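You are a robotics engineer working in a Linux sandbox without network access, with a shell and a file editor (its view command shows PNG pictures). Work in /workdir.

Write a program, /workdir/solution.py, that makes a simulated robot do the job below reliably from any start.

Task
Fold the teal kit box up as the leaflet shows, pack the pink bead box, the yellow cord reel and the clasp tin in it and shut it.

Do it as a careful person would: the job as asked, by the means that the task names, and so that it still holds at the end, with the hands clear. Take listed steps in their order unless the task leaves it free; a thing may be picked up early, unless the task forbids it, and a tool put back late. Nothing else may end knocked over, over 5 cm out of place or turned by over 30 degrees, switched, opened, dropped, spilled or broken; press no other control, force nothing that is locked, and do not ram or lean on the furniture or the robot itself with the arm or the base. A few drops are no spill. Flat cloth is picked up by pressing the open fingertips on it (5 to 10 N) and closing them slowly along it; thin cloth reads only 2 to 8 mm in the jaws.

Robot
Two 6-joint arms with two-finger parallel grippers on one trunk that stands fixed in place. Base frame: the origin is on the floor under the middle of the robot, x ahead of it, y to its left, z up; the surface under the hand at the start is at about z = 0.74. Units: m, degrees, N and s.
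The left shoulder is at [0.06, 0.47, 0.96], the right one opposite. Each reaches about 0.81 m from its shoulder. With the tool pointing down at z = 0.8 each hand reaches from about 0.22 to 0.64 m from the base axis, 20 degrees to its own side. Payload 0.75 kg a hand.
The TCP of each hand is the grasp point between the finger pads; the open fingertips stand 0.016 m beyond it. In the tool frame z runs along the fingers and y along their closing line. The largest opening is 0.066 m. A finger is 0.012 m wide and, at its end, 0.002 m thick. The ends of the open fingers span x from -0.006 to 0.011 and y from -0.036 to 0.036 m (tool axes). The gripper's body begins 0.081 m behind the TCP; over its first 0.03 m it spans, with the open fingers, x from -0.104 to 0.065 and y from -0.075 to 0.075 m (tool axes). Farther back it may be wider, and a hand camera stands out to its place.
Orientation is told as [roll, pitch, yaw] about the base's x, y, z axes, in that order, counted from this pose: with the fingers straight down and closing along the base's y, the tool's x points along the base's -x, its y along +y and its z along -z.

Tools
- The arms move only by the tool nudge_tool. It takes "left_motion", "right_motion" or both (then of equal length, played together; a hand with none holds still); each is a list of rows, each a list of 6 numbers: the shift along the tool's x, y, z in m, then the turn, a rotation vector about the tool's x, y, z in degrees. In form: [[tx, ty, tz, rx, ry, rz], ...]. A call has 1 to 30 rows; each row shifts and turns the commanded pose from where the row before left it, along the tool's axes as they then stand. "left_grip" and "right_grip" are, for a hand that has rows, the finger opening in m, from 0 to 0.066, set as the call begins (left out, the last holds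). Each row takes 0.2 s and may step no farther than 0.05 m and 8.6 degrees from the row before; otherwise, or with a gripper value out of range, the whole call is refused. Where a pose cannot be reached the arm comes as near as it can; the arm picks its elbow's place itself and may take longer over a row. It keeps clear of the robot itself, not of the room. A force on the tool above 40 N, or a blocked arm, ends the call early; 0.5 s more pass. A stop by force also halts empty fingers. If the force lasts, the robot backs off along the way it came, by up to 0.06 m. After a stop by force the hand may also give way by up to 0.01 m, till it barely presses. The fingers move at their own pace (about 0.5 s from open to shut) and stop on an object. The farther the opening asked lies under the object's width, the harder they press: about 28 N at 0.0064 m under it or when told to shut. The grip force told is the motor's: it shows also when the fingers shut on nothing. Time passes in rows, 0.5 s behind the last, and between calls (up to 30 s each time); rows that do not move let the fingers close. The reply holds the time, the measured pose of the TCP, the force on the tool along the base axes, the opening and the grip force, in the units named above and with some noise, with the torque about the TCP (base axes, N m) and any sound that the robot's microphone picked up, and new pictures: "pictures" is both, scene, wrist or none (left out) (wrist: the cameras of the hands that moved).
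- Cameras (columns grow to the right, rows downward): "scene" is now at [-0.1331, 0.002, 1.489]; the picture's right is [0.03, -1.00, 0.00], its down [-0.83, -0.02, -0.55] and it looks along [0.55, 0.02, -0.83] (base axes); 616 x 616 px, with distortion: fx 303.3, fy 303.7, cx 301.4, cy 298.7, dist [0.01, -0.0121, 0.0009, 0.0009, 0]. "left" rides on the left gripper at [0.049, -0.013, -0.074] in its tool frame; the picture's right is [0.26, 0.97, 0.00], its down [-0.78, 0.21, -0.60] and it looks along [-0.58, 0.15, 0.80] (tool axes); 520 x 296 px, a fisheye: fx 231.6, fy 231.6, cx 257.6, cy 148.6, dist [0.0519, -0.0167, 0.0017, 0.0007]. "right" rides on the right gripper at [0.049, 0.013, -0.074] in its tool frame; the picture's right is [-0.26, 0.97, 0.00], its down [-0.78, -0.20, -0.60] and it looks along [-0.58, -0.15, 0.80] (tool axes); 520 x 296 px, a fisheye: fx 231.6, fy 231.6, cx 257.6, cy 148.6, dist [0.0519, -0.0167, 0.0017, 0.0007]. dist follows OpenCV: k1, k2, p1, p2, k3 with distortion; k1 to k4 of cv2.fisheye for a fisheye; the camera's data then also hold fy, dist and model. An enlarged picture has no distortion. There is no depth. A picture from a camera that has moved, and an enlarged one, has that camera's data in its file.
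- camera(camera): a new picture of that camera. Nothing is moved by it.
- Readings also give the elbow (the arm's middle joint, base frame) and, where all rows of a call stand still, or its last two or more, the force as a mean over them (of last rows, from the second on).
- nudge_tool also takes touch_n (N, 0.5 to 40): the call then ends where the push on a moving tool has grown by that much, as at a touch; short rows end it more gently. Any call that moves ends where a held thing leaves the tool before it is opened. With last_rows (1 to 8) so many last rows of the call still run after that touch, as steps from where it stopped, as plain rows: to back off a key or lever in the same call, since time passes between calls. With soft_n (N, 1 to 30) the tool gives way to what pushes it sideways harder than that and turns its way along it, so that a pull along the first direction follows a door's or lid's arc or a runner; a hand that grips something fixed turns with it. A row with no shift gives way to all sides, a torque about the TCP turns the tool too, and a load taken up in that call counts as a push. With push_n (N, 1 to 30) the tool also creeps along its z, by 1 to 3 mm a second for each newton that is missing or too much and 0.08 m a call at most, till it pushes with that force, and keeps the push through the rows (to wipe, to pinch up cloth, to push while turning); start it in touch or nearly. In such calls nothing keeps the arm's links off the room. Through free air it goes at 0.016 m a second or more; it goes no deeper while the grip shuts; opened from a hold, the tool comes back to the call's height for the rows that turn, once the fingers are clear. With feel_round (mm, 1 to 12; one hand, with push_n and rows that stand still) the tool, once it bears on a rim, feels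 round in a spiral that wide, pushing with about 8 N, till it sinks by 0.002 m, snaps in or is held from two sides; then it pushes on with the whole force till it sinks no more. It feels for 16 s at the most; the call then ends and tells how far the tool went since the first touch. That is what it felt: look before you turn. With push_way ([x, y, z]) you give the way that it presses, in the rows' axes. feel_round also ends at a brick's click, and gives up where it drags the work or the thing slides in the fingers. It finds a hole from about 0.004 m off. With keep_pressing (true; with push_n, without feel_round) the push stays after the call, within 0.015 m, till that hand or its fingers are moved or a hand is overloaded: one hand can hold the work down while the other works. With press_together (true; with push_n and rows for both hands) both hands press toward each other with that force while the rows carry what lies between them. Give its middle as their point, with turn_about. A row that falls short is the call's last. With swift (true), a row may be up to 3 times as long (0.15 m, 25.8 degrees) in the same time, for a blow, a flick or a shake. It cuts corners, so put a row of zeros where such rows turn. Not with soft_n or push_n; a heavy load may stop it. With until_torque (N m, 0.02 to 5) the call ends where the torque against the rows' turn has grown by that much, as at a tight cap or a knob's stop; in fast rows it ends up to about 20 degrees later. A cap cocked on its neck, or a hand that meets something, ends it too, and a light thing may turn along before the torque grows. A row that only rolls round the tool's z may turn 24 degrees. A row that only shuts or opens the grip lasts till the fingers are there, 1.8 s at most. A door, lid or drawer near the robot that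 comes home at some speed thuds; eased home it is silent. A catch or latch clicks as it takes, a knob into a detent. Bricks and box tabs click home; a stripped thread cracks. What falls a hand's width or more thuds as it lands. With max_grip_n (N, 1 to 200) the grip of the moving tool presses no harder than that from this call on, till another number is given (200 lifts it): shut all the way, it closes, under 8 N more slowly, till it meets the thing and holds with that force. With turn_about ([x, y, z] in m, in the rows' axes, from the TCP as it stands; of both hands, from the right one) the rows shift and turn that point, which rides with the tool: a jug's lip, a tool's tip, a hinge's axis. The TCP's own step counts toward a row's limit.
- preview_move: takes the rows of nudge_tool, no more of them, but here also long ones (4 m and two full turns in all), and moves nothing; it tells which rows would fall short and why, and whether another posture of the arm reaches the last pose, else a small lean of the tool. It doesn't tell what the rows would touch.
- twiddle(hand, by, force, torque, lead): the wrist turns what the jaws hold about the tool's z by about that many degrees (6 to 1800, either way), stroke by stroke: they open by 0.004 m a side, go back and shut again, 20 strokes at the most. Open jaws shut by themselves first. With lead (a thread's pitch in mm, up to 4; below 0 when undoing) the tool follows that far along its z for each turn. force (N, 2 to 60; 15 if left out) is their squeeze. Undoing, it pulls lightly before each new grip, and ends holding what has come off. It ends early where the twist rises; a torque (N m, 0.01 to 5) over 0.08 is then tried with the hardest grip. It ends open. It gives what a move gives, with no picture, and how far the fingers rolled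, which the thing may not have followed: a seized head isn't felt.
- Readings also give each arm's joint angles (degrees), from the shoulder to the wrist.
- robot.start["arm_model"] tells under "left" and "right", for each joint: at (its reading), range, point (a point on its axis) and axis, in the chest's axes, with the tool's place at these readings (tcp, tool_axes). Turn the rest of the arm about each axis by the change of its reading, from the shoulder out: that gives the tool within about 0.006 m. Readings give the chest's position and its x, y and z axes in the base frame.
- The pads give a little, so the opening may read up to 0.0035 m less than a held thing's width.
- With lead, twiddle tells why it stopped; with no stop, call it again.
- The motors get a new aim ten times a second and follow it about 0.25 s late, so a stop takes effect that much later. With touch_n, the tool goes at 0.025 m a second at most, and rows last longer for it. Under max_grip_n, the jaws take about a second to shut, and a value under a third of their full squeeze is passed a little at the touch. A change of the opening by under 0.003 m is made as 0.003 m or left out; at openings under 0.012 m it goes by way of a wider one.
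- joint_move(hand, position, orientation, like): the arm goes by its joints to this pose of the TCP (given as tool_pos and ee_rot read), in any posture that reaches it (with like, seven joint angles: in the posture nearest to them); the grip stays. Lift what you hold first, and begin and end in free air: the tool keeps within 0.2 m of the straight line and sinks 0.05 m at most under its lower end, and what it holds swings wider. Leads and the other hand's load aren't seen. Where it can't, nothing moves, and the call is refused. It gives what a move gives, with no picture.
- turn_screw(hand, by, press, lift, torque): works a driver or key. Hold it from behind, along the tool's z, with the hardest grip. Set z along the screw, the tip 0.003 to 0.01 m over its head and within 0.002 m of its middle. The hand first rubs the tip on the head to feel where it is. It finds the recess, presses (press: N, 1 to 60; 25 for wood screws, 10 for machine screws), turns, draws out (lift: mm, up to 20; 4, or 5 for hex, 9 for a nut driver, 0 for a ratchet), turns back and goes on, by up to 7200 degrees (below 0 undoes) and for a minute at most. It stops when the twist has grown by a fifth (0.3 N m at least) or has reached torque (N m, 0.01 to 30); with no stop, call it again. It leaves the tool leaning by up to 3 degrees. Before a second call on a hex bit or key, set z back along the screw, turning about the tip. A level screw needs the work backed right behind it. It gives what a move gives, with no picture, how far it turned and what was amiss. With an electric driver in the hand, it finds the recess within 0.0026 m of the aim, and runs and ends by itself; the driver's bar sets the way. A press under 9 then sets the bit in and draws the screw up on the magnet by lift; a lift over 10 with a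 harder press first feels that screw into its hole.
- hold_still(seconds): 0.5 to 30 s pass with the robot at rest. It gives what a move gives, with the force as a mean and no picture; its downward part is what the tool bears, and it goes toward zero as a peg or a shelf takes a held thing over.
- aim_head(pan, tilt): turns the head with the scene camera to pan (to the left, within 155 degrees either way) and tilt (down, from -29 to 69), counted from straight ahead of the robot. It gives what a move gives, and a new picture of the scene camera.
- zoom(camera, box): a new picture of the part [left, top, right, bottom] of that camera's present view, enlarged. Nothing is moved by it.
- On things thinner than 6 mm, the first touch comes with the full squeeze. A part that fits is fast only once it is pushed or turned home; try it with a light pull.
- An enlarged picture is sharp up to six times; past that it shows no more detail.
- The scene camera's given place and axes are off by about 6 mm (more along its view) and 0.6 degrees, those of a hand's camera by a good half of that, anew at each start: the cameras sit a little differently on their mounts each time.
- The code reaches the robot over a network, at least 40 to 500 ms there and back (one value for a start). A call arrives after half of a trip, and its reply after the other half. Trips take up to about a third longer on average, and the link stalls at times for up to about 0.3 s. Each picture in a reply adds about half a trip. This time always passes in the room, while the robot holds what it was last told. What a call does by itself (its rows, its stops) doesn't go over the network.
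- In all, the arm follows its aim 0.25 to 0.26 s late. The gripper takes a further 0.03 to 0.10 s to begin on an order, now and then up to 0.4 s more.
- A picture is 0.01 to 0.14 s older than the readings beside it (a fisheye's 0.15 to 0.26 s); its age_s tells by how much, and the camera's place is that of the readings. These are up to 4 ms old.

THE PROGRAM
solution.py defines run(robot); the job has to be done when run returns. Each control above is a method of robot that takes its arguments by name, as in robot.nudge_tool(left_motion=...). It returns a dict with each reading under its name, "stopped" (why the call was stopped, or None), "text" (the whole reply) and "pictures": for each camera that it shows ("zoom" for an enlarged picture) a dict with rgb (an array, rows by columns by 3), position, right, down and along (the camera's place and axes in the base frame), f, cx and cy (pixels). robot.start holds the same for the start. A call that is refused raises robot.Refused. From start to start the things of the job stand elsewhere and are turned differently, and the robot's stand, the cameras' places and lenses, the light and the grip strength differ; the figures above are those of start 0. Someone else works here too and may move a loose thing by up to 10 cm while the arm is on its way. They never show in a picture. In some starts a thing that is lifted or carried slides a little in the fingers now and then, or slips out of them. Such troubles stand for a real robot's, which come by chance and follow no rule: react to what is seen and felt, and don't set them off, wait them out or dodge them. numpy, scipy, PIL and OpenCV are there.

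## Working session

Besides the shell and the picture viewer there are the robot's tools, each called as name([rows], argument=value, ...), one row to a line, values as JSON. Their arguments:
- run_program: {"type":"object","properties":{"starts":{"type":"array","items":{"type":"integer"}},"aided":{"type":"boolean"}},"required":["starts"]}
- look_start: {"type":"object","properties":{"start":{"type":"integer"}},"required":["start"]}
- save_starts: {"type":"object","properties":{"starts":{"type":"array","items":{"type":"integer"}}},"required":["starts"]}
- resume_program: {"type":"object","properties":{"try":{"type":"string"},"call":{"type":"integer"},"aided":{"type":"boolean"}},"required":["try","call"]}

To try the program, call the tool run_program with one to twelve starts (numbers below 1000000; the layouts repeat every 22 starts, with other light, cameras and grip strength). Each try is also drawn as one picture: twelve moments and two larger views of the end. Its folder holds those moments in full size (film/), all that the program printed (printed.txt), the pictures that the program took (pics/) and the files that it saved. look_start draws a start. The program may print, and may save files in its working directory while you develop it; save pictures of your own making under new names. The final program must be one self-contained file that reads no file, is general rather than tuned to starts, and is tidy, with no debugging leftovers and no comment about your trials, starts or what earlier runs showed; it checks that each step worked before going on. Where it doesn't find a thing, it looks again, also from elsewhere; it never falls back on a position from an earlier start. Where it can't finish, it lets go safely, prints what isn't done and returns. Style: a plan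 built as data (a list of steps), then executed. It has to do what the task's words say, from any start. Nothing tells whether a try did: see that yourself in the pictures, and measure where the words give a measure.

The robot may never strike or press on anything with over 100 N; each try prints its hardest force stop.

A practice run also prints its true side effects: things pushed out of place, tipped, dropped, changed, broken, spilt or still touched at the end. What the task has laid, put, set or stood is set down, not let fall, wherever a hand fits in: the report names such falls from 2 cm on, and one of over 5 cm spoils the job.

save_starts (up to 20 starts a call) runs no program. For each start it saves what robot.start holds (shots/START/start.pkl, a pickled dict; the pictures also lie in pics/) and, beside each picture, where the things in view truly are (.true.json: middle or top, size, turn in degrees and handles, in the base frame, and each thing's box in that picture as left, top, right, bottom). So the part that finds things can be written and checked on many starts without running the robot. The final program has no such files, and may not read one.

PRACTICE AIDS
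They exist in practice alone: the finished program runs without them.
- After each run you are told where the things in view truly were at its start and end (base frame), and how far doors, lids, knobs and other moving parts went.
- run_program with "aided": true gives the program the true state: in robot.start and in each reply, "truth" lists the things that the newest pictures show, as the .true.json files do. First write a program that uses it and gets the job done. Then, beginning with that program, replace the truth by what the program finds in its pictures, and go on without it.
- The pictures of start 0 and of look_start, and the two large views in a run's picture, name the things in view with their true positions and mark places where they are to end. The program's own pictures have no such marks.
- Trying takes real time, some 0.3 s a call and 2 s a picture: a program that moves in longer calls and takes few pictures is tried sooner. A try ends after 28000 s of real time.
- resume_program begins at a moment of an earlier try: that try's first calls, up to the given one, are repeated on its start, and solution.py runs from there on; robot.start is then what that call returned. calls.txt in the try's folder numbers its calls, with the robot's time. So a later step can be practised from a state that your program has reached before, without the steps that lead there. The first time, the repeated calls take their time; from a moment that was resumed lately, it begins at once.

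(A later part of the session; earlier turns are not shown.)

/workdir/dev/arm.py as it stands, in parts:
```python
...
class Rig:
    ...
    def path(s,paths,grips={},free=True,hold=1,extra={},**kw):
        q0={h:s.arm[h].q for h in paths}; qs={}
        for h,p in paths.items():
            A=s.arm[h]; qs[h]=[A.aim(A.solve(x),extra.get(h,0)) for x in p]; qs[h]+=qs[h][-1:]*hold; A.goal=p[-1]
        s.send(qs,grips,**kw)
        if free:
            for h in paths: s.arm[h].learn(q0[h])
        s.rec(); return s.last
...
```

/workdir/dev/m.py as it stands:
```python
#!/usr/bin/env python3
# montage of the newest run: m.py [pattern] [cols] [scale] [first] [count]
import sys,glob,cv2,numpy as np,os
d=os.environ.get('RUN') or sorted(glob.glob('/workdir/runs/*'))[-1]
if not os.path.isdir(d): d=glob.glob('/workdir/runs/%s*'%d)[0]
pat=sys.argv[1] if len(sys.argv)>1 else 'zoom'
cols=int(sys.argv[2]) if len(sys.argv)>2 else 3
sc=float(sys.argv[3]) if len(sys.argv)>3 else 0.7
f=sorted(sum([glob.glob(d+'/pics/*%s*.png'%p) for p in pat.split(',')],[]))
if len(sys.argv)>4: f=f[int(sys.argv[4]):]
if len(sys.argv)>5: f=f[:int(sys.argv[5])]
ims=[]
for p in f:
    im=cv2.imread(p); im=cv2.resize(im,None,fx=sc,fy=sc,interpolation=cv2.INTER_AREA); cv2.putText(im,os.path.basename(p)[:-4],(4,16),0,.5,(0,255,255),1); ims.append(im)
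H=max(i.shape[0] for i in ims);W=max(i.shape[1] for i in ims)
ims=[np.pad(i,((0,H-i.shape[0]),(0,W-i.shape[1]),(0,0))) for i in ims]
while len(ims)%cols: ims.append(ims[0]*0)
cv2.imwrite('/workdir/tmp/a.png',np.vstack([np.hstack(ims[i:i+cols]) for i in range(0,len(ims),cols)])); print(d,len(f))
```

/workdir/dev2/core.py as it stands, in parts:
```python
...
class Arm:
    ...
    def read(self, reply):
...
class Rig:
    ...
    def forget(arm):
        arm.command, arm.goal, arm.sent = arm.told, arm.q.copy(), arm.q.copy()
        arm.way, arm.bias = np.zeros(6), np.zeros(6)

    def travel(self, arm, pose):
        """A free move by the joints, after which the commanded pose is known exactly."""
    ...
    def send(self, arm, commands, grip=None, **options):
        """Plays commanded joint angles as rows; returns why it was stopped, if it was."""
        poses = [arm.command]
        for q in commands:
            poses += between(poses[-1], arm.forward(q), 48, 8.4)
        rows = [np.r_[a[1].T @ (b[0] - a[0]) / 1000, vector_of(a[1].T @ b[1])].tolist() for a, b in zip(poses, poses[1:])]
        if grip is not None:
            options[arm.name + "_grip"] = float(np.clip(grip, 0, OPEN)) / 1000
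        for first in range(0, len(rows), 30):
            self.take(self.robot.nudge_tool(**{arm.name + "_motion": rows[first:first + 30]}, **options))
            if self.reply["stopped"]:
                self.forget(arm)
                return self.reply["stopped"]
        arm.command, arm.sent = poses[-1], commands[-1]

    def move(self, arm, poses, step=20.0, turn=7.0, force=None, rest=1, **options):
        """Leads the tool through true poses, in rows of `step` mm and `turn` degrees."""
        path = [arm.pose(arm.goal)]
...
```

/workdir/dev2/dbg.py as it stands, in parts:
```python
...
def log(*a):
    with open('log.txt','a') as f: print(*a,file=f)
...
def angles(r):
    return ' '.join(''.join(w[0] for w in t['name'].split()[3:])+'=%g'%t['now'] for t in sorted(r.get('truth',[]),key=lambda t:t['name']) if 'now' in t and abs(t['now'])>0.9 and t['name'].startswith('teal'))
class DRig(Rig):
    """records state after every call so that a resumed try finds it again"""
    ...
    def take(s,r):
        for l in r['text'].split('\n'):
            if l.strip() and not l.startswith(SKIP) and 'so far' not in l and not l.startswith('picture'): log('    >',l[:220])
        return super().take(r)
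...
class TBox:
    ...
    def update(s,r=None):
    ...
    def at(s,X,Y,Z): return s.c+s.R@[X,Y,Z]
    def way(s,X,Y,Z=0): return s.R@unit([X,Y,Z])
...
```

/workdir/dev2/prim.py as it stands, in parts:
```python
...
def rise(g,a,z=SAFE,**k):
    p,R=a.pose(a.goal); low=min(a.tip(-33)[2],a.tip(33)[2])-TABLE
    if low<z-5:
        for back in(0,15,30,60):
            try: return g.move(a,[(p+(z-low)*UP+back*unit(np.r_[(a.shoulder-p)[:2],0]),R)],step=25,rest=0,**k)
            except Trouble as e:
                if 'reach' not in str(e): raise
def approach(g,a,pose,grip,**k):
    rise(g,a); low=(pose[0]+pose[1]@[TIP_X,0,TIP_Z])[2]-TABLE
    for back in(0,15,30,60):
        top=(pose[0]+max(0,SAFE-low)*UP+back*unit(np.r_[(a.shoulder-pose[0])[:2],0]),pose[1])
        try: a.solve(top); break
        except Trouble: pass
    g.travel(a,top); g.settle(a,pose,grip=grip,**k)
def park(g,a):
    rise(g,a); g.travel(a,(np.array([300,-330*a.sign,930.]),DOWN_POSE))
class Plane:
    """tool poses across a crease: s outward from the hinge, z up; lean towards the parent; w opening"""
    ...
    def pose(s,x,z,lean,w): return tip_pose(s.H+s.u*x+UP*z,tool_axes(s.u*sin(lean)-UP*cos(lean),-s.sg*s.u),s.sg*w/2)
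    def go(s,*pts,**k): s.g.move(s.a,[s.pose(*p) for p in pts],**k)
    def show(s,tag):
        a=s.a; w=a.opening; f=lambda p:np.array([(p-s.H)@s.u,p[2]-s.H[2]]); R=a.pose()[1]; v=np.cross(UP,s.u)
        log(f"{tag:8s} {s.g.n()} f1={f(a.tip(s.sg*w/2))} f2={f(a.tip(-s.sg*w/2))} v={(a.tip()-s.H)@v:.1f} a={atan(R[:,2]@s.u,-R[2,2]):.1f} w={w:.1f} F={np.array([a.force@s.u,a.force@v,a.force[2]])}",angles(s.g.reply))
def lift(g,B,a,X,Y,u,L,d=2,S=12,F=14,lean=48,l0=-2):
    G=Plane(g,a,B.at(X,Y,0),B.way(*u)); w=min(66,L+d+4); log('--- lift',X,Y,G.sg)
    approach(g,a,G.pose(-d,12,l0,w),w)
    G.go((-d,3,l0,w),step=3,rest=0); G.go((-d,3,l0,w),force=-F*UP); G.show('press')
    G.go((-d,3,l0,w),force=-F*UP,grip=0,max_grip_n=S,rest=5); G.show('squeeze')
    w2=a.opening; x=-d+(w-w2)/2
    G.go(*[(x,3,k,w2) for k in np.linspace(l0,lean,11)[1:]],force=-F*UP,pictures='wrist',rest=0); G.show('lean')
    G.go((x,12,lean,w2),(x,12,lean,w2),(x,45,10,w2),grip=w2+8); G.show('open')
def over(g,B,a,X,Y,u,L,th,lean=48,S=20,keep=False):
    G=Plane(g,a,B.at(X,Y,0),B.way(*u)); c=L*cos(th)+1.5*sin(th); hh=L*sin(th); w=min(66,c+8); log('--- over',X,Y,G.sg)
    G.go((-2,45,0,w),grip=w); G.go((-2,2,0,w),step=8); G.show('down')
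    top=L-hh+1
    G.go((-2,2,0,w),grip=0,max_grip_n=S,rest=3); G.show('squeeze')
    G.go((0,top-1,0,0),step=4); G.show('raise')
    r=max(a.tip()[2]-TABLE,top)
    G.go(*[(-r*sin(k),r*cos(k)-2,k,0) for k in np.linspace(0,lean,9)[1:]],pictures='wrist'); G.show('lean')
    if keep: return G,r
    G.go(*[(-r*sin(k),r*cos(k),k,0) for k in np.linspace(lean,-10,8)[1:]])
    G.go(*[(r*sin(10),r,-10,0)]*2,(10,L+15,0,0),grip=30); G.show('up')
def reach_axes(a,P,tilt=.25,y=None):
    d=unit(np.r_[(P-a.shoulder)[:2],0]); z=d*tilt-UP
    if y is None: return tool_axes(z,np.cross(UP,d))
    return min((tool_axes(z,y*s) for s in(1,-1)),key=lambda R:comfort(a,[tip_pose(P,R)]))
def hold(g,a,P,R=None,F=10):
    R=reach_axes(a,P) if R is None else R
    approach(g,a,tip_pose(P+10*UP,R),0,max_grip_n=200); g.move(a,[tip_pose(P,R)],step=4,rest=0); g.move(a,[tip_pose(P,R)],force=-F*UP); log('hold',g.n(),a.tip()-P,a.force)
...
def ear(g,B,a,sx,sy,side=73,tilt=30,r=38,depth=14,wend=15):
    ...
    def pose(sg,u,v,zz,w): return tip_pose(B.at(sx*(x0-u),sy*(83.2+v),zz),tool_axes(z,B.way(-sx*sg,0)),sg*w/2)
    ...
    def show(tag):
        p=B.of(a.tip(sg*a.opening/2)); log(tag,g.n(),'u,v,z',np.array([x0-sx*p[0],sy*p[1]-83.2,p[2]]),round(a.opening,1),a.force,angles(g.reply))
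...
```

```bash
cd /workdir; dev/l | cut -c1-200
```

```text
    > taken
    > taken
resumed /workdir/runs/024_start8/st.pkl
box #2 [407.3  78.3] -1.4 5 
75 open
1 [ 7.6 -5.  22.1] [-0.6  2.1  1.2] lag [ 0.1  1.8  1.  -0.2  0.1  0.1] dq [-0. -0.  0.] [-1.  1.  1.]
4 [10.4 -5.7 14.8] [-0.8  1.9  1.4] lag [ 0.4  0.3  1.5 -0.2 -0.2  0. ] dq [ 0.7 -2.6  5.1] [ 1. -1.  1.]
10 [ 8.9 -5.3 14.1] [-1.4  2.4  1.6] lag [ 0.4  0.5  1.3  0.2  0.1 -0.1] dq [ 1.5 -4.8  9.5] [ 1. -1.  1.]
20 [ 7.1 -4.1 15.5] [-2.7  3.   2.1] lag [0.5 0.7 1.4 0.1 0.  0.2] dq [ 2.5 -5.5 12. ] [ 1. -1.  1.]
30 [ 7.8 -5.2 15.6] [-3.   3.   2.2] lag [0.6 0.9 1.2 0.2 0.4 0.5] dq [ 2.8 -3.4  9.5] [ 1. -1.  1.]
40 [ 6.2 -3.7 15.8] [-3.2  3.2  2.7] lag [0.6 1.1 1.2 0.4 0.  0.4] dq [ 2.9 -1.5  7.2] [ 1. -1.  1.]
48 [ 3.5 -1.6 21.1] [-3.4  3.1  2.7] lag [0.5 2.7 1.  1.1 0.1 0.1] dq [2.3 0.1 4.4] [1. 1. 1.]
-60 open
1 [ 1.8 -3.5 20.3] [0.5 1.9 0.9] lag [-0.1  1.2  1.   0.1 -0.   0.1] dq [ 0. -0.  0.] [-1.  1.  1.]
4 [-2.8  2.4 15.5] [0.2 1.8 0.9] lag [-0.3  1.4 -0.5  0.5  0.9 -0.2] dq [-0.9  0.6 -1.5] [-1.  1. -1.]
10 [-3.7  1.8 14.7] [0.5 1.8 0.8] lag [-0.3  1.3 -0.4  0.   0.5 -0. ] dq [-2.2  2.1 -4.5] [-1.  1. -1.]
20 [-5.1  2.1 15.8] [0.7 1.8 0.6] lag [-0.5  1.3 -0.5 -0.4  0.2 -0.1] dq [-3.1  4.5 -8.1] [-1.  1. -1.]
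30 [-6.5  1.5 16.9] [0.9 1.8 0.5] lag [-0.6  1.3 -0.6 -0.7 -0.1 -0. ] dq [-2.7  5.6 -9.2] [-1.  1. -1.]
40 [-8.5  2.9 18.2] [1.  1.8 0.3] lag [-0.8  1.6 -1.  -0.8  0.  -0.1] dq [ -2.2   6.7 -10.3] [-1.  1. -1.]
48 [-8.4  4.3 18.1] [ 1.3  1.9 -0.7] lag [-0.8  1.  -0.1 -1.  -1.   0.1] dq [ -1.7   7.2 -11. ] [-1.  1. -1.]
75 push
1 [ 2.5 -1.5 19. ] [-0.6  1.5  1. ] lag [ 0.   1.8  0.8 -0.2  0.2 -0. ] dq [-0. -0.  0.] [-1.  1.  1.]
4 [ 6.  -4.1 18.3] [-0.8  1.6  1.3] lag [ 0.4  0.6  0.7 -0.3  0.4  0.2] dq [ 0.6 -3.   5.7] [ 1. -1.  1.]
10 [ 4.1 -2.6 21.8] [-0.6  1.4  1.7] lag [0.4 0.7 0.7 0.2 0.9 0.2] dq [ 1.5 -4.6  9.3] [ 1. -1.  1.]
20 [ 6.3 -3.9 19.9] [-1.2  1.6  2. ] lag [0.5 0.7 1.1 0.5 0.8 0.3] dq [ 2.5 -5.3 11.7] [ 1. -1.  1.]
30 [ 3.  -1.4 22.2] [-1.2  1.6  2. ] lag [0.6 0.7 1.3 0.8 0.7 0.3] dq [ 2.8 -3.2  9.1] [ 1. -1.  1.]
40 [ 2.8 -0.7 23.2] [-1.4  1.7  2.7] lag [ 0.4  0.8  1.3  1.9 -0.2 -0.7] dq [ 3.  -1.4  7.2] [ 1. -1.  1.]
48 [ 6.2 -2.6 20.8] [-1.9  1.8  2.4] lag [ 0.5  2.3  1.6  0.7 -0.2  1.1] dq [2.2 0.2 4. ] [1. 1. 1.]
-60 push
1 [ 2.8 -4.4 19.3] [0.5 1.9 0.9] lag [-0.1  1.3  0.7  0.1  0.3  0.1] dq [ 0.  0. -0.] [-1.  1.  1.]
4 [-2.4  2.8 18. ] [0.7 2.  0.9] lag [-0.2  1.4 -0.6  0.3  1.  -0. ] dq [-1.   0.7 -1.7] [-1.  1. -1.]
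10 [-6.2  6.3 22.1] [1.1 1.8 0.7] lag [-0.2  1.3 -0.4 -0.2  0.6 -0. ] dq [-2.2  2.2 -4.5] [-1.  1. -1.]
20 [-7.4  5.6 22. ] [1.5 1.9 0.7] lag [-0.5  1.3 -0.5 -0.2  0.4 -0.6] dq [-3.   4.4 -8.1] [-1.  1. -1.]
30 [-7.5  4.3 22.5] [1.6 1.7 0.2] lag [-0.6  1.4 -0.8 -0.6  0.3 -0.3] dq [-2.7  5.6 -9. ] [-1.  1. -1.]
40 [-9.9  5.1 24.3] [ 1.8  1.7 -0.1] lag [-0.7  1.4 -0.7 -0.9 -0.1 -0.3] dq [ -2.3   7.  -10.8] [-1.  1. -1.]
48 [-8.9  4.4 22.5] [ 1.8  1.9 -0.7] lag [-0.7  1.3 -0.8 -1.  -0.4  0.3] dq [ -1.6   6.6 -10. ] [-1.  1. -1.]
box #62 [399.4  85.6] -3.0 5 
```

```bash
cd /workdir && tail -2 runs/025_start8/calls.txt && python3 - <<'EOF'
s=open('dev2/prim.py').read()
a=s.index("def lift("); b=s.index("def over(")
s=s[:a]+'''def lift(g,B,a,X,Y,u,L,d=2,S=11,F=21,lean=48,l0=-2):
    G=Plane(g,a,B.at(X,Y,0),B.way(*u)); w=min(66,L+d+4); log('--- lift',X,Y,G.sg)
    approach(g,a,G.pose(-d,12,l0,w),w)
    G.go((-d,3,l0,w),step=3,rest=0); G.go((-d,3,l0,w),force=-F*UP); G.show('press')
    G.go((-d,3,l0,w),force=-F*UP,grip=0,max_grip_n=S,rest=5); G.show('squeeze')
    w2=a.opening; x=-d+(w-w2)/2
    for seg in(np.linspace(l0,20,10)[1:],np.linspace(20,lean,9)[1:]):
        G.go(*[(x,3,k,w2) for k in seg],force=-F*UP,pictures='wrist',rest=0,push_n=F,push_way=(a.pose()[1].T@-UP).tolist()); G.show('lean')
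    G.go((x,12,lean,w2),(x,12,lean,w2),(x,50,10,w2),grip=w2+8); G.show('open')
    g.travel(a,G.pose(-2,50,0,w2+8))
'''+s[b:]
s=s.replace("G.go((-2,45,0,w),grip=w); G.go((-2,2,0,w),step=8)","G.go((-2,45,0,w),grip=w); G.go((-2,1,0,w),step=8)")
open('dev2/prim.py','w').write(s)
EOF
cat > solution.py <<'EOF'
import sys; sys.path.insert(0,'/workdir/dev2')
from prim import *
def run(robot):
    g=DRig(robot); B=TBox(g)
    for sx in(1,-1):
        lift(g,B,g.L,sx*86.6,30,(sx,0),53.2); B.update(); over(g,B,g.L,sx*86.6,30,(sx,0),53.2,21)
        rise(g,g.L); B.update()
    park(g,g.L); hold(g,g.R,B.at(0,-70,3),reach_axes(g.R,B.at(0,-70,3),.5))
    for sx in(1,-1): ear(g,B,g.L,sx,1)
    park(g,g.L); park(g,g.R); B.update()
EOF
```

```text
138 234.7 s nudge_tool
139 235.1 s camera
```

resume_program(try="025_start8", call=138, aided=true)

```text
start 8: the program ran to its end; ended at 390 s after 71 calls; force stops 0; side effects: none; picture: runs/026_start8/film.png
truly, at the start (base frame, m): teal kit box middle [0.446, 0.062, 0.741], turned 180.0 degrees; pink bead box middle [0.488, 0.357, 0.75], turned -105.0 degrees; teal kit box inside top [0.446, 0.06, 0.743], turned 180.0 degrees; yellow cord reel middle [0.666, 0.228, 0.75], turned 134.0 degrees; clasp tin middle [0.611, -0.292, 0.749], turned 34.0 degrees; teal kit box right lid wing middle [0.344, -0.163, 0.741], turned to 0.0 degrees (shut 90.0, open 0.0); teal kit box right back ear middle [0.333, -0.051, 0.741], turned to 0.0 degrees (shut 90.0, open 0.0); teal kit box lid middle [0.446, -0.16, 0.741], turned to 0.0 degrees (shut 90.0, open 0.0); teal kit box back wall middle [0.446, -0.052, 0.741], turned to -0.0 degrees (shut 90.0, open 0.0); teal kit box right front ear middle [0.333, 0.174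, 0.741], turned to -0.0 degrees (shut 90.0, open 0.0); teal kit box wall top middle [0.446, 0.205, 0.741], turned to -0.0 degrees (shut 90.0, open 0.0); teal kit box inner wall middle [0.446, 0.234, 0.741], turned to -0.0 degrees (shut 90.0, open 0.0); teal kit box front wall middle [0.446, 0.175, 0.741], turned to -0.0 degrees (shut 90.0, open 0.0); teal kit box lid flap middle [0.446, -0.263, 0.741], turned to 0.0 degrees (shut 90.0, open 0.0); teal kit box right side middle [0.333, 0.062, 0.741], turned to -0.0 degrees (shut 90.0, open 0.0); teal kit box left lid wing middle [0.549, -0.163, 0.741], turned to 0.0 degrees (shut 90.0, open 0.0)
truly, at the end (base frame, m): teal kit box middle [0.401, 0.451, 0.752], turned -74.0 degrees; pink bead box middle [0.488, 0.357, 0.75], turned -106.0 degrees; teal kit box inside top [0.402, 0.452, 0.754], turned -74.0 degrees; yellow cord reel middle [0.666, 0.228, 0.75], turned 134.0 degrees; clasp tin middle [0.611, -0.292, 0.749], turned 34.0 degrees; teal kit box right front ear middle [0.323, 0.314, 0.772], turned to 0.1 degrees (shut 90.0, open 0.0); teal kit box right side middle [0.431, 0.346, 0.774], turned to 20.0 degrees (shut 90.0, open 0.0); teal kit box front wall middle [0.292, 0.42, 0.75], turned to -0.7 degrees (shut 90.0, open 0.0); teal kit box wall top middle [0.263, 0.411, 0.749], turned to 0.8 degrees (shut 90.0, open 0.0); teal kit box inner wall middle [0.235, 0.403, 0.749], turned to 1.0 degrees (shut 90.0, open 0.0); teal kit box left front ear middle [0.265, 0.514, 0.765], turned to -1.1 degrees (shut 90.0, open 0.0); teal kit box left side middle [0.373, 0.545, 0.767], turned to 71.5 degrees (shut 90.0, open 0.0); teal kit box right back ear middle [0.539, 0.377, 0.776], turned to 1.2 degrees (shut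 90.0, open 0.0); teal kit box back wall middle [0.51, 0.483, 0.754], turned to -0.7 degrees (shut 90.0, open 0.0); teal kit box left back ear middle [0.481, 0.576, 0.769], turned to -0.8 degrees (shut 90.0, open 0.0); teal kit box right lid wing middle [0.645, 0.416, 0.766], turned to 1.3 degrees (shut 90.0, open 0.0)
truly, parts that move: teal kit box right lid wing turns from 90 (shut) to 0 (open) degrees: 0 at the start, 0 to 1.3 on the way, 1.3 at the end; teal kit box right back ear turns from 90 (shut) to 0 (open) degrees: 0 at the start, -0.2 to 1.2 on the way, 1.2 at the end; teal kit box lid turns from 90 (shut) to 0 (open) degrees: 0 at the start, -1.2 to 0.7 on the way, -0.3 at the end; teal kit box back wall turns from 90 (shut) to 0 (open) degrees: -0 at the start, -2.6 to 1.3 on the way, -0.7 at the end; teal kit box right front ear turns from 90 (shut) to 0 (open) degrees: -0 at the start, -0 to 0.3 on the way, 0.1 at the end; teal kit box wall top turns from 90 (shut) to 0 (open) degrees: -0 at the start, -0 to 1.2 on the way, 0.8 at the end; teal kit box inner wall turns from 90 (shut) to 0 (open) degrees: -0 at the start, -0 to 1 on the way, 1 at the end; teal kit box front wall turns from 90 (shut) to 0 (open) degrees: -0 at the start, -0.7 to 1.8 on the way, -0.7 at the end
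```

```bash
cd /workdir; dev/l | cut -c1-200
```

```text
resumed /workdir/runs/025_start8/st.pkl
box #2 [399.4  85.6] -3.0 5 
--- lift 86.6 30 -1
press    #8 f1=[-1.5  1. ] f2=[55.9 -1.1] v=2.0 a=-2.1 w=57.4 F=[ 6.3 -4.5 22.2] 
squeeze  #9 f1=[-1.9  0.9] f2=[53.2 -1.5] v=2.3 a=-2.5 w=55.1 F=[ 5.2 -4.9 24. ] 
lean     #10 f1=[-1.2  2.2] f2=[49.9 20.1] v=2.3 a=19.3 w=54.2 F=[ 1.7  0.1 24.4] ls=23.2
lean     #11 f1=[2.2 4.2] f2=[35.9 40.8] v=1.3 a=47.3 w=49.8 F=[ 2.   0.4 26.9] ls=49.6
open     #12 f1=[-1.8 41. ] f2=[60.  52.3] v=0.3 a=10.4 w=62.8 F=[-4.   2.   0.5] ls=20.9
box #14 [394.   89.2] -3.3 5 ls=20.9
--- over 86.6 30 -1
down     #16 f1=[-2.7  2. ] f2=[55.1  2. ] v=-1.7 a=-0.0 w=57.8 F=[ 1.2 -0.3  0.8] ls=20.9
squeeze  #17 f1=[13.8 11.9] f2=[40.9 12. ] v=-2.2 a=0.3 w=27.1 F=[ 0.9 -0.6  4.1] ls=33.9
raise    #18 f1=[-4.8 34.8] f2=[ 1.8 34.8] v=-1.3 a=0.1 w=6.6 F=[ 5.8 -5.1 -0.4] ls=69.4
lean     #19 f1=[-26.4  25.7] f2=[-24.9  27.4] v=-3.5 a=48.3 w=2.2 F=[-0.4  0.6  5.7] lbe=-2 lfe=-2 ls=136.4
up       #21 f1=[-5.9 68.5] f2=[24.  68.4] v=0.2 a=-0.2 w=29.9 F=[ 6.  -4.1 -0.6] lbe=-1.2 lfe=-1.2 ls=73
box #23 [394.2  91.8] -3.3 5 lbe=-1.2 lfe=-1.2 ls=73
--- lift -86.6 30 1
press    #29 f1=[-1.2  0.7] f2=[57.5 -1.4] v=0.3 a=-2.1 w=58.7 F=[ 0.5  0.8 22.1] lfe=-1.2 ls=73
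squeeze  #30 f1=[-0.8  0.9] f2=[51.8 -1.3] v=0.2 a=-2.4 w=52.6 F=[-0.2 -0.9 17. ] lbe=-1.2 lfe=-1.2 ls=73
lean     #31 f1=[-0.6  0.6] f2=[48.6 16.9] v=0.4 a=18.3 w=51.8 F=[ 7.6 -4.1 26.5] lbe=-1.2 lfe=-1.2 ls=73 rs=20.9
lean     #32 f1=[0.6 1.4] f2=[35.2 37.3] v=0.4 a=46.0 w=49.9 F=[10.2 -3.5 28.8] lbe=-1.2 lfe=-1.2 ls=73 rs=48.3
open     #33 f1=[-0.6 38. ] f2=[59.4 48.9] v=-0.9 a=10.3 w=61.0 F=[-2.4  3.6 -3.1] bw=-1.7 lbe=-1.1 lfe=-1.2 ls=72.8 rs=20.4
box #35 [368.1  95.8] -1.6 7 bw=-1.8 lbe=-1.1 lfe=-1.2 ls=72.8 rs=20.4
--- over -86.6 30 1
down     #37 f1=[-0.2 -0.2] f2=[57.6 -0.1] v=-1.5 a=0.1 w=57.8 F=[-0.1 -0.1  0.5] bw=-2.2 lbe=-1.1 lfe=-1.2 ls=72.8 rs=20.4
squeeze  #38 f1=[27.6  0. ] f2=[29.8  0. ] v=-2.3 a=0.2 w=2.2 F=[-0.4  1.6 -2.7] bw=-2.5 lbe=-1.1 lfe=-1.2 ls=72.8 rs=20.4
raise    #39 f1=[-0.7 32. ] f2=[-0.7 32. ] v=-2.5 a=0.3 w=0.0 F=[ 0.8 -0.9 -3.5] bw=-2.6 lbe=-1.1 lfe=-1.1 ls=72.8 rs=20.4
lean     #40 f1=[-26.7  20.5] f2=[-26.7  20.5] v=-1.3 a=48.0 w=0.0 F=[ 4.2 -3.2  1.3] bw=-1.6 lbe=-1.1 lfe=-1.1 ls=72.8 rs=20.4
up       #42 f1=[-5. 66.] f2=[25.  66.1] v=-2.1 a=0.1 w=30.0 F=[-0.3  0.8 -3.2] bw=-2.1 lbe=-1.1 lfe=-1.1 ls=72.8 l=-1.1 rs=20.4
box #44 [346.8  99.4] 0.3 7 bw=-2.1 lfe=-1.1 ls=72.8 l=-1.2 rs=20.4
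hold #49 [-1.7  0.5 -0.7] [ 0.4 -0.3 10.1]
--- ear 1 1
at #51 u,v,z [-22.6  38.7  35.9] 66.0 [ 0.7 -0.5  1.1] iw=1 ls=71.5 rbe=1.2 rlw=1.3 rs=20
t60 #52 u,v,z [29.4 26.7 34.3] 66.0 [ 3.8 -0.9 -2.6] iw=1 lfe=-1.1 ls=71.5 rbe=1.2 rlw=1.3 rs=20
t120 #53 u,v,z [ 38.3 -14.5  36.4] 66.0 [-2.3  1.9  1.4] iw=1 lfe=-1.1 ls=71.5 rbe=1.2 rlw=1.3 rs=20
w40 #54 u,v,z [ 39.6 -20.2  34.1] 40.0 [ 3.5 -1.  -1.8] iw=1 lfe=-1.1 ls=71.5 rbe=1.2 rlw=1.3 rs=20
w26 #55 u,v,z [ 24.6 -30.7  35.6] 26.0 [-3.1  2.1  0.3] iw=1 lfe=-1.1 ls=71.5 rbe=1.2 rlw=1.3 rs=20
w15 #56 u,v,z [ 14.9 -36.1  36.4] 15.0 [-3.8  1.9  0.6] iw=1 lfe=-1.1 ls=71.5 rbe=1.2 rlw=1.3 rs=20
up #57 u,v,z [ 45.4 -38.5  98. ] 65.8 [ 0.7  0.1 -1.9] iw=1 lfe=-1.1 ls=71.5 rbe=1.2 rlw=1.3 rs=20
--- ear -1 1
    > left hand out of reach, approached as far as the arm can: row 2 (row 2: the arm would meet the robot's body; short by 0.01 m and 0.0 degrees)
    > left hand out of reach, approached as far as the arm can: row 1 (row 1: the arm would meet the robot's body; short by 0.039 m and 5.0 degrees)
    > left hand out of reach, approached as far as the arm can: row 1 (row 1: the arm would meet the robot's body; short by 0.035 m and 7.0 degrees)
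at #62 u,v,z [-23.4  37.9  98.3] 65.8 [ 0.3 -0.2  1.1] iw=1 lfe=-1.1 ls=71.5 rbe=1.2 rs=20
t60 #63 u,v,z [28.2 -3.6 97.1] 65.8 [-2.5  1.8  0. ] iw=1 lfe=-1.1 ls=71.5 rbe=1.2 rs=20
t120 #64 u,v,z [ 34.7 -45.7 101.4] 65.8 [-1.3  2.3  0.5] iw=1 lfe=-1.1 ls=71.5 rbe=1.2 rs=20
w40 #65 u,v,z [ 38.3 -61.5 103.6] 39.7 [-1.3  1.4  1.3] iw=1 lfe=-1.1 ls=71.5 rbe=1.2 rs=20
w26 #66 u,v,z [ 23.8 -67.3 102.1] 25.7 [-0.8  2.1 -0.1] iw=1 lfe=-1.1 ls=71.5 rbe=1.2 rs=20
w15 #67 u,v,z [ 13.7 -69.7 100.6] 14.6 [-1.7  1.5 -1. ] iw=1 lfe=-1.1 ls=71.5 rbe=1.2 rs=20
up #68 u,v,z [  78.3 -106.5  202.7] 66.0 [-0.8 -0.2 -2.3] iw=1 rbe=1.2 rs=20
box #72 [401.  451.2] 106.2 5 iw=1 lfe=-1.1 ls=71.5 rbe=1.2 rlw=1.3 rs=20
```

```bash
cd /workdir; ls runs/026_start8/pics | tr '\n' ' '; ls runs/026_start8/film | tr '\n' ' '; python3 dev/m.py left,scene 4 0.62 2 12
```

```text
173_scene.json 173_scene.png 182_left.json 182_left.png 183_left.json 183_left.png 186_scene.json 186_scene.png 191_left.json 191_left.png 196_scene.json 196_scene.png 205_left.json 205_left.png 206_left.json 206_left.png 209_scene.json 209_scene.png 214_left.json 214_left.png 219_scene.json 219_scene.png 227_left.json 227_left.png 228_left.json 228_left.png 230_left.json 230_left.png 231_left.json 231_left.png 232_left.json 232_left.png 233_left.json 233_left.png 239_left.json 239_left.png 240_left.json 240_left.png 242_left.json 242_left.png 243_left.json 243_left.png 244_left.json 244_left.png 245_left.json 245_left.png 249_scene.json 249_scene.png 00_133s.png 01_149s.png 02_167s.png 03_187s.png 04_211s.png 05_235s.png 06_264s.png 07_285s.png 08_313s.png 09_333s.png 10_374s.png 11_390s.png /workdir/runs/026_start8 12
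```

View /workdir/tmp/a.png

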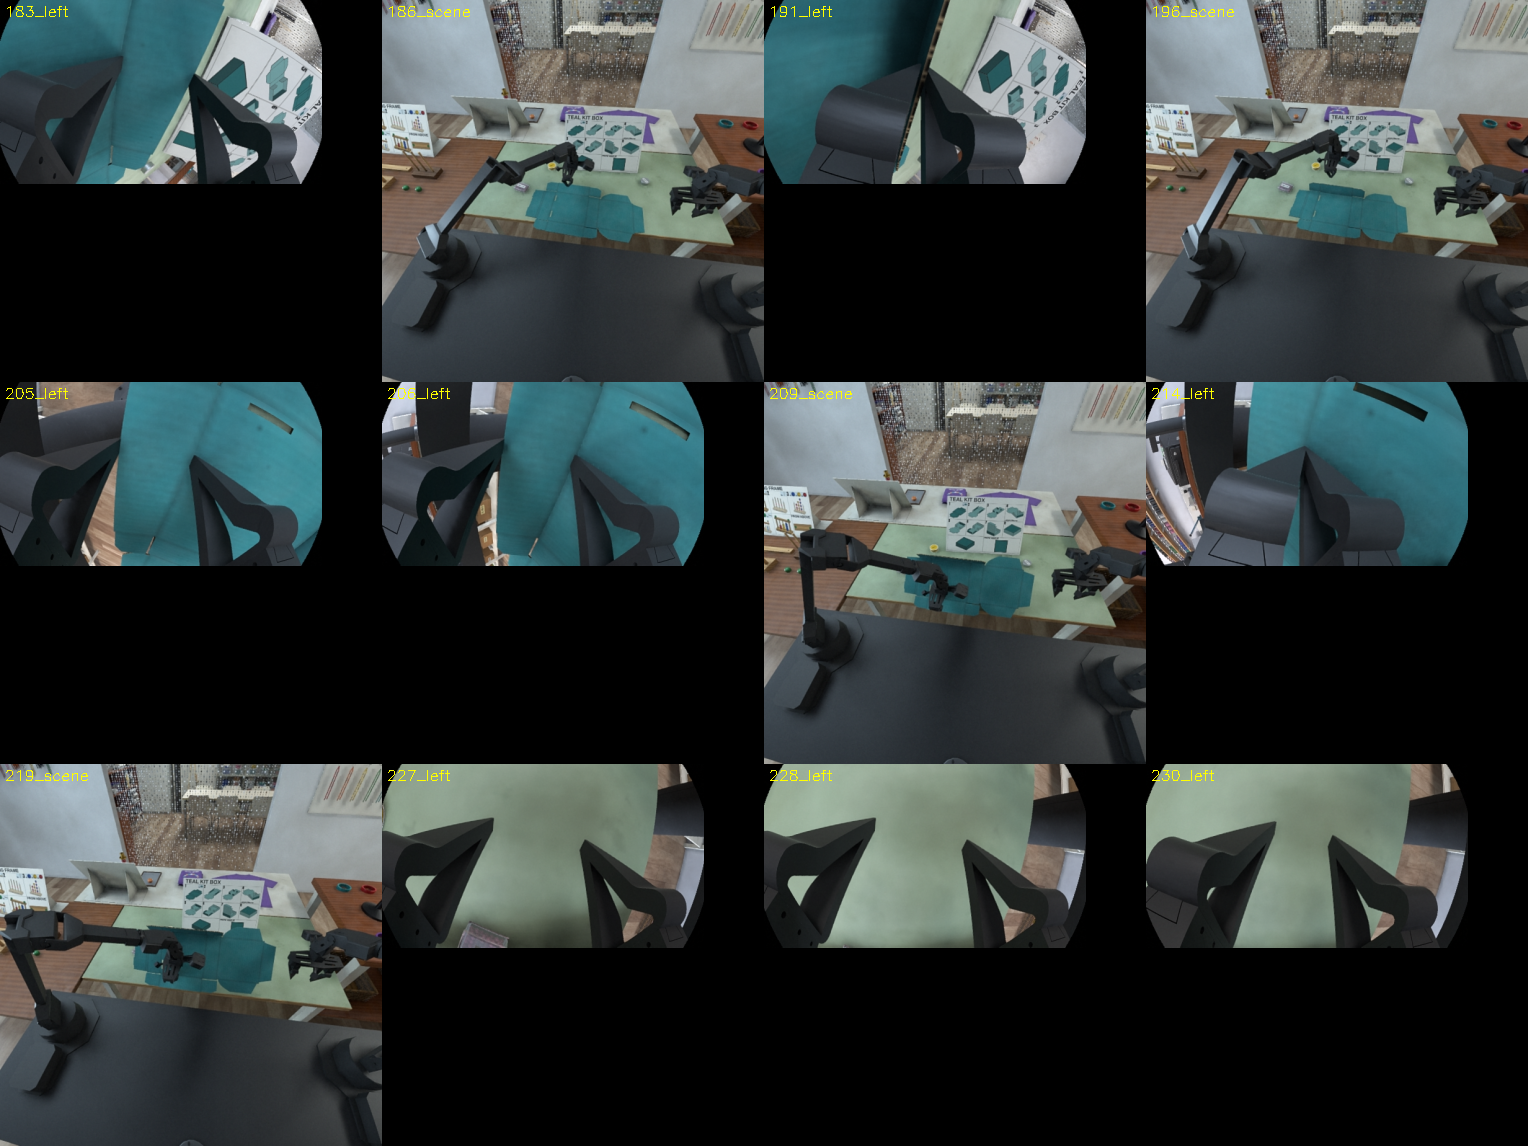

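```bash
cd /workdir; sed -n 168,192p runs/026_start8/calls.txt | tr '\n' ';'; python3 -c "
import cv2,glob,numpy as np
f=sorted(glob.glob('runs/026_start8/film/*'))[7:11]
ims=[cv2.imread(p) for p in f]; print(ims[0].shape)
ims=[cv2.resize(i,(480,int(480*i.shape[0]/i.shape[1]))) for i in ims]
cv2.imwrite('tmp/a.png',np.vstack([np.hstack(ims[:2]),np.hstack(ims[2:])]))"
```

```text
168 305.3 s nudge_tool;169 308.2 s nudge_tool;170 311.2 s nudge_tool;171 312.5 s joint_move;172 312.9 s camera;173 314.7 s nudge_tool;174 317.0 s nudge_tool;175 319.0 s nudge_tool;176 322.3 s nudge_tool;177 325.1 s nudge_tool;178 329.2 s nudge_tool;179 331.1 s nudge_tool;180 332.7 s nudge_tool;181 333.1 s camera;182 335.3 s joint_move;183 337.3 s joint_move;184 339.7 s nudge_tool;185 341.2 s nudge_tool;186 342.5 s nudge_tool;187 344.4 s joint_move;188 346.6 s nudge_tool;189 349.3 s nudge_tool;190 352.3 s nudge_tool;191 354.2 s nudge_tool;192 356.2 s nudge_tool;(400, 640, 3)
```

View /workdir/tmp/a.png

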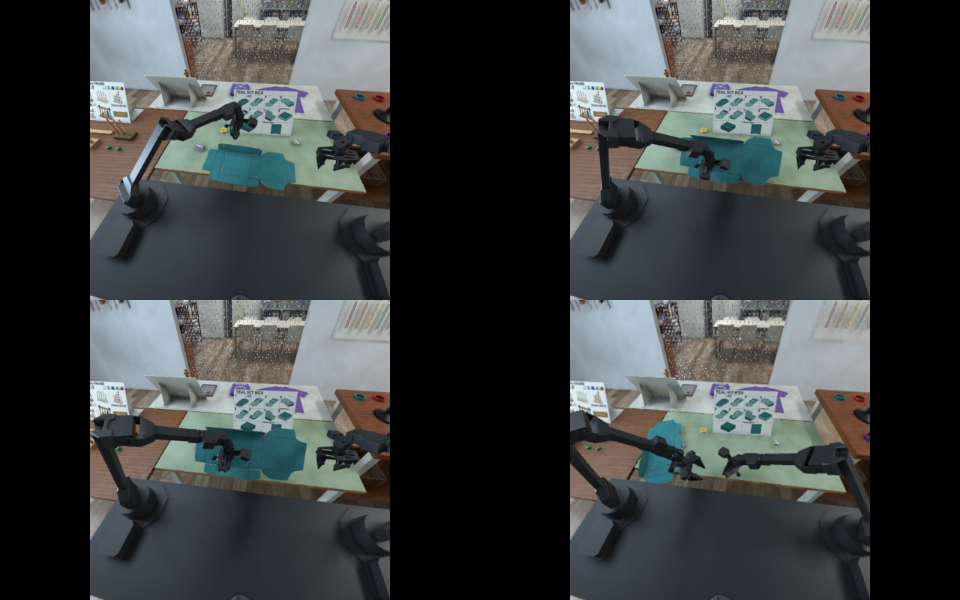

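```bash
cd /workdir && sed -i "s/d=2,S=11,F=21,lean=48/d=5,S=11,F=18,lean=44/; s/w=min(66,L+d+4)/w=min(66,L+d+5)/; s/G.go((-2,45,0,w),grip=w); G.go((-2,1,0,w),step=8)/G.go((-3,45,0,w),grip=w); G.go((-3,2,0,w),step=8)/; s/G.go((-2,2,0,w),grip=0/G.go((-3,2,0,w),grip=0/; s/w=min(66,c+8)/w=min(66,c+9)/" dev2/prim.py && sed -i "s/abs(t\['now'\])>0.9/abs(t['now'])>2.5/" dev2/dbg.py && sed -i "s/if l.strip() and not l.startswith(SKIP)/if l.strip() not in('','taken') and not l.startswith(SKIP)/" dev2/dbg.py
python3 - <<'EOF'
s=open('/workdir/dev2/core.py').read()
s=s.replace('''                return self.reply["stopped"]
''','''                return self.reply["stopped"]
            if "out of reach" in self.reply["text"]:
                self.forget(arm)
                return "the arm fell short of a pose"
''')
open('/workdir/dev2/core.py','w').write(s)
EOF
cat > solution.py <<'EOF'
import sys; sys.path.insert(0,'/workdir/dev2')
from prim import *
def run(robot):
    g=DRig(robot); B=TBox(g)
    for sx in(1,-1):
        lift(g,B,g.L,sx*86.6,30,(sx,0),53.2); B.update(); over(g,B,g.L,sx*86.6,30,(sx,0),53.2,20)
        rise(g,g.L); B.update()
    park(g,g.L); hold(g,g.R,B.at(0,-70,3),reach_axes(g.R,B.at(0,-70,3),.5))
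    for sx in(1,-1):
        try: ear(g,B,g.L,sx,1)
        except Trouble as e: log(e); break
    B.update()
EOF
```

```text
(no output)
```

resume_program(try="025_start8", call=138, aided=true)

```text
start 8: the program ran to its end; ended at 390 s after 65 calls; force stops 0; side effects: kb box is still touched; picture: runs/027_start8/film.png
truly, at the start (base frame, m): teal kit box middle [0.446, 0.062, 0.741], turned 180.0 degrees; pink bead box middle [0.488, 0.357, 0.75], turned -105.0 degrees; teal kit box inside top [0.446, 0.06, 0.743], turned 180.0 degrees; yellow cord reel middle [0.666, 0.228, 0.75], turned 134.0 degrees; clasp tin middle [0.611, -0.292, 0.749], turned 34.0 degrees; teal kit box right lid wing middle [0.344, -0.163, 0.741], turned to 0.0 degrees (shut 90.0, open 0.0); teal kit box right back ear middle [0.333, -0.051, 0.741], turned to 0.0 degrees (shut 90.0, open 0.0); teal kit box lid middle [0.446, -0.16, 0.741], turned to 0.0 degrees (shut 90.0, open 0.0); teal kit box back wall middle [0.446, -0.052, 0.741], turned to -0.0 degrees (shut 90.0, open 0.0); teal kit box right front ear middle [0.333, 0.174, 0.741], turned to -0.0 degrees (shut 90.0, open 0.0); teal kit box wall top middle [0.446, 0.205, 0.741], turned to -0.0 degrees (shut 90.0, open 0.0); teal kit box inner wall middle [0.446, 0.234, 0.741], turned to -0.0 degrees (shut 90.0, open 0.0); teal kit box front wall middle [0.446, 0.175, 0.741], turned to -0.0 degrees (shut 90.0, open 0.0); teal kit box lid flap middle [0.446, -0.263, 0.741], turned to 0.0 degrees (shut 90.0, open 0.0); teal kit box right side middle [0.333, 0.062, 0.741], turned to -0.0 degrees (shut 90.0, open 0.0); teal kit box left lid wing middle [0.549, -0.163, 0.741], turned to 0.0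 degrees (shut 90.0, open 0.0)
truly, at the end (base frame, m): teal kit box middle [0.387, 0.088, 0.741], turned 179.0 degrees; pink bead box middle [0.488, 0.357, 0.75], turned -105.0 degrees; teal kit box inside top [0.387, 0.086, 0.743], turned 179.0 degrees; yellow cord reel middle [0.666, 0.228, 0.75], turned 134.0 degrees; clasp tin middle [0.611, -0.292, 0.749], turned 34.0 degrees; teal kit box back wall middle [0.385, -0.025, 0.741], turned to 0.1 degrees (shut 90.0, open 0.0); teal kit box right front ear middle [0.319, 0.174, 0.777], turned to 87.9 degrees (shut 90.0, open 0.0); teal kit box right back ear middle [0.288, -0.023, 0.766], turned to -1.3 degrees (shut 90.0, open 0.0); teal kit box right side middle [0.29, 0.09, 0.766], turned to 67.1 degrees (shut 90.0, open 0.0); teal kit box left back ear middle [0.486, -0.026, 0.764], turned to 0.1 degrees (shut 90.0, open 0.0); teal kit box left side middle [0.488, 0.086, 0.764], turned to 57.5 degrees (shut 90.0, open 0.0); teal kit box lid middle [0.383, -0.133, 0.742], turned to -0.1 degrees (shut 90.0, open 0.0); teal kit box front wall middle [0.389, 0.201, 0.742], turned to 0.1 degrees (shut 90.0, open 0.0); teal kit box wall top middle [0.39, 0.231, 0.742], turned to -0.0 degrees (shut 90.0, open 0.0); teal kit box left front ear middle [0.465, 0.17, 0.78], turned to 89.8 degrees (shut 90.0, open 0.0); teal kit box inner wall middle [0.391, 0.261, 0.742], turned to -0.0 degrees (shut 90.0, open 0.0)
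truly, parts that move: teal kit box right lid wing turns from 90 (shut) to 0 (open) degrees: 0 at the start, 0 to 0 on the way, 0 at the end; teal kit box right back ear turns from 90 (shut) to 0 (open) degrees: 0 at the start, -1.4 to 0.2 on the way, -1.3 at the end; teal kit box lid turns from 90 (shut) to 0 (open) degrees: 0 at the start, -0.1 to 0 on the way, -0.1 at the end; teal kit box back wall turns from 90 (shut) to 0 (open) degrees: -0 at the start, -0 to 0.2 on the way, 0.1 at the end; teal kit box right front ear turns from 90 (shut) to 0 (open) degrees: -0 at the start, -1.4 to 166.8 on the way, 87.9 at the end; teal kit box wall top turns from 90 (shut) to 0 (open) degrees: -0 at the start, -0 to -0 on the way, -0 at the end; teal kit box inner wall turns from 90 (shut) to 0 (open) degrees: -0 at the start, -0 to -0 on the way, -0 at the end; teal kit box front wall turns from 90 (shut) to 0 (open) degrees: -0 at the start, -0 to 0.3 on the way, 0.1 at the end
```

```bash
cd /workdir; dev/l | cut -c1-200
```

```text
resumed /workdir/runs/026_start8/st.pkl
box #2 [399.4  85.6] -3.0 5 
--- lift 86.6 30 -1
press    #7 f1=[-6.3  1. ] f2=[56.2 -1.1] v=0.4 a=-1.9 w=62.5 F=[ 8.8 -5.2 19.5] 
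squeeze  #8 f1=[-6.1  1. ] f2=[53.6 -1.4] v=0.1 a=-2.3 w=59.8 F=[ 1.2  0.3 19.4] 
lean     #9 f1=[-5.6  2. ] f2=[49.4 21.5] v=0.4 a=19.5 w=58.3 F=[ 2.7 -0.8 20.9] ls=25
lean     #10 f1=[0.9 3.6] f2=[29.8 30.7] v=1.0 a=43.2 w=39.7 F=[ 1.5 -1.6 15.5] ls=16.6
open     #11 f1=[-5.3 40.2] f2=[59.7 51.7] v=0.7 a=10.1 w=66.0 F=[-4.3  2.8 -0.5] ls=16.4
box #13 [390.6  87.2] -1.8 5 ls=16.4
--- over 86.6 30 -1
down     #15 f1=[-3.8  2.9] f2=[55.2  2.8] v=-1.0 a=-0.0 w=59.0 F=[-0.2 -0.1  1.4] ls=16.4
squeeze  #16 f1=[11.3  6. ] f2=[46.7  6.3] v=-0.8 a=0.4 w=35.4 F=[1.5 1.2 9.3] ls=22.1
raise    #17 f1=[-4.5 36.5] f2=[ 6.3 36.5] v=-1.3 a=-0.0 w=10.8 F=[ 5.4 -3.8  0.1] ls=50
lean     #18 f1=[-25.6  36.9] f2=[-18.5  45.2] v=-5.8 a=49.5 w=10.9 F=[-5.4  3.8 17.8] ls=101
up       #20 f1=[-5.  68.4] f2=[25.  68.3] v=-0.7 a=-0.1 w=30.0 F=[ 5.8 -4.4 -0.1] ls=61.1
box #22 [387.2  88.6] -1.2 5 ls=61.1
--- lift -86.6 30 1
press    #26 f1=[-3.1  0.9] f2=[59.9 -1.5] v=-1.7 a=-2.2 w=63.1 F=[-1.2  3.1 17.5] ls=61
squeeze  #27 f1=[-0.2  1. ] f2=[53.6 -1.1] v=-2.9 a=-2.3 w=53.8 F=[-3.4  1.3 15.3] ls=61
lean     #28 f1=[0.4 0.7] f2=[50.3 17.9] v=-2.6 a=19.0 w=52.8 F=[ 6.7 -8.5 22.5] ls=61 rs=21.9
lean     #29 f1=[1.2 1.5] f2=[38.7 35.7] v=-2.4 a=42.3 w=50.8 F=[10.1 -5.  21.5] ls=61 rs=45.4
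open     #30 f1=[-2.1 41.9] f2=[58.8 52.9] v=-0.7 a=10.2 w=61.9 F=[-2.9  2.9 -1.7] ls=60.9 rs=18.4
box #32 [386.8  89.2] -1.3 5 ls=60.9 rs=18.4
--- over -86.6 30 1
down     #34 f1=[-3.1  1.9] f2=[55.8  1.8] v=-1.1 a=-0.1 w=58.9 F=[-0.7  0.3  1.8] ls=60.9 rs=18.4
squeeze  #35 f1=[5.  2.3] f2=[48.9  2.2] v=-1.0 a=-0.1 w=43.9 F=[ 2.3 -1.  12.7] ls=60.8 rs=19.2
raise    #36 f1=[-4.5 35.9] f2=[ 2.1 35.8] v=-0.6 a=-0.2 w=6.6 F=[ 0.4  0.5 -0.3] ls=60.2 rs=67.6
lean     #37 f1=[-29.6  24.6] f2=[-28.1  26.2] v=-0.0 a=47.6 w=2.2 F=[ 4.9 -3.5  4.6] ls=60.1 rs=135.5
up       #39 f1=[-5.1 67. ] f2=[24.8 67. ] v=-1.2 a=0.0 w=29.9 F=[-0.2  0.3 -2. ] ls=60 rs=72.5
box #41 [386.6  86.8] -1.2 5 ls=60 rs=72.5
hold #46 [0.5 1.  2.2] [ 1.5 -0.6  6.9]
--- ear 1 1
at #50 u,v,z [-22.5  37.8  35.5] 65.9 [-4.3  0.9  0.9] ls=60 rs=72.5
t60 #51 u,v,z [25.8 27.8 35.4] 65.8 [4.5 0.2 0.1] lfe=40.9 ls=87.2 rs=72.5
t120 #52 u,v,z [ 36.4 -15.1  34.7] 66.0 [-4.   1.9  1.4] lfe=118.2 ls=58.1 rs=72.5
w40 #53 u,v,z [ 35.9 -18.4  34.7] 40.3 [ 5.2  0.6 -0.3] lfe=126.1 ls=70.9 rs=72.5
w26 #54 u,v,z [ 22.9 -29.5  34. ] 24.7 [-2.1  2.5  1.4] lfe=151.9 ls=73.5 rs=72.5
w15 #55 u,v,z [ 12.2 -34.5  34. ] 14.9 [-3.5  3.7  0.6] lfe=167.7 ls=72.8 rs=72.5
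up #56 u,v,z [ 43.6 -39.5  97.3] 65.6 [-0.7 -0.1 -3. ] lfe=89.9 ls=57.5 rs=72.5
--- ear -1 1
at #59 u,v,z [-22.2  37.2  36.3] 65.6 [0.6 0.5 1.5] lfe=89.8 ls=57.5 rs=72.5
t60 #60 u,v,z [27.2 28.6 35.6] 65.5 [-2.8  2.8  1.5] lfe=89.8 ls=57.5 rfe=43.3 rs=89.2
t120 #61 u,v,z [ 34.7 -13.5  35.3] 65.8 [-1.2  2.1  1.1] lfe=89.8 ls=57.5 rfe=115.3 rs=68.5
w40 #62 u,v,z [ 37.6 -18.6  35. ] 39.8 [-3.4  2.3  1.5] lfe=89.8 ls=57.5 rfe=123.1 rs=78.7
w26 #63 u,v,z [ 23.9 -28.3  35. ] 26.0 [-1.4  2.8  2.1] lfe=89.8 ls=57.5 rfe=146.7 rs=78.9
w15 #64 u,v,z [ 12.6 -34.4  35.1] 13.4 [ 1.4  0.2 -2. ] lfe=89.8 ls=57.5 rfe=166.8 rs=80.3
up #65 u,v,z [ 44.  -37.   98.6] 65.6 [ 0.1 -0.6 -2.5] lfe=89.8 ls=57.5 rfe=87.9 rs=67.1
box #66 [387.4  88.1] -1.1 6 lfe=89.8 ls=57.5 rfe=87.9 rs=67.1
```

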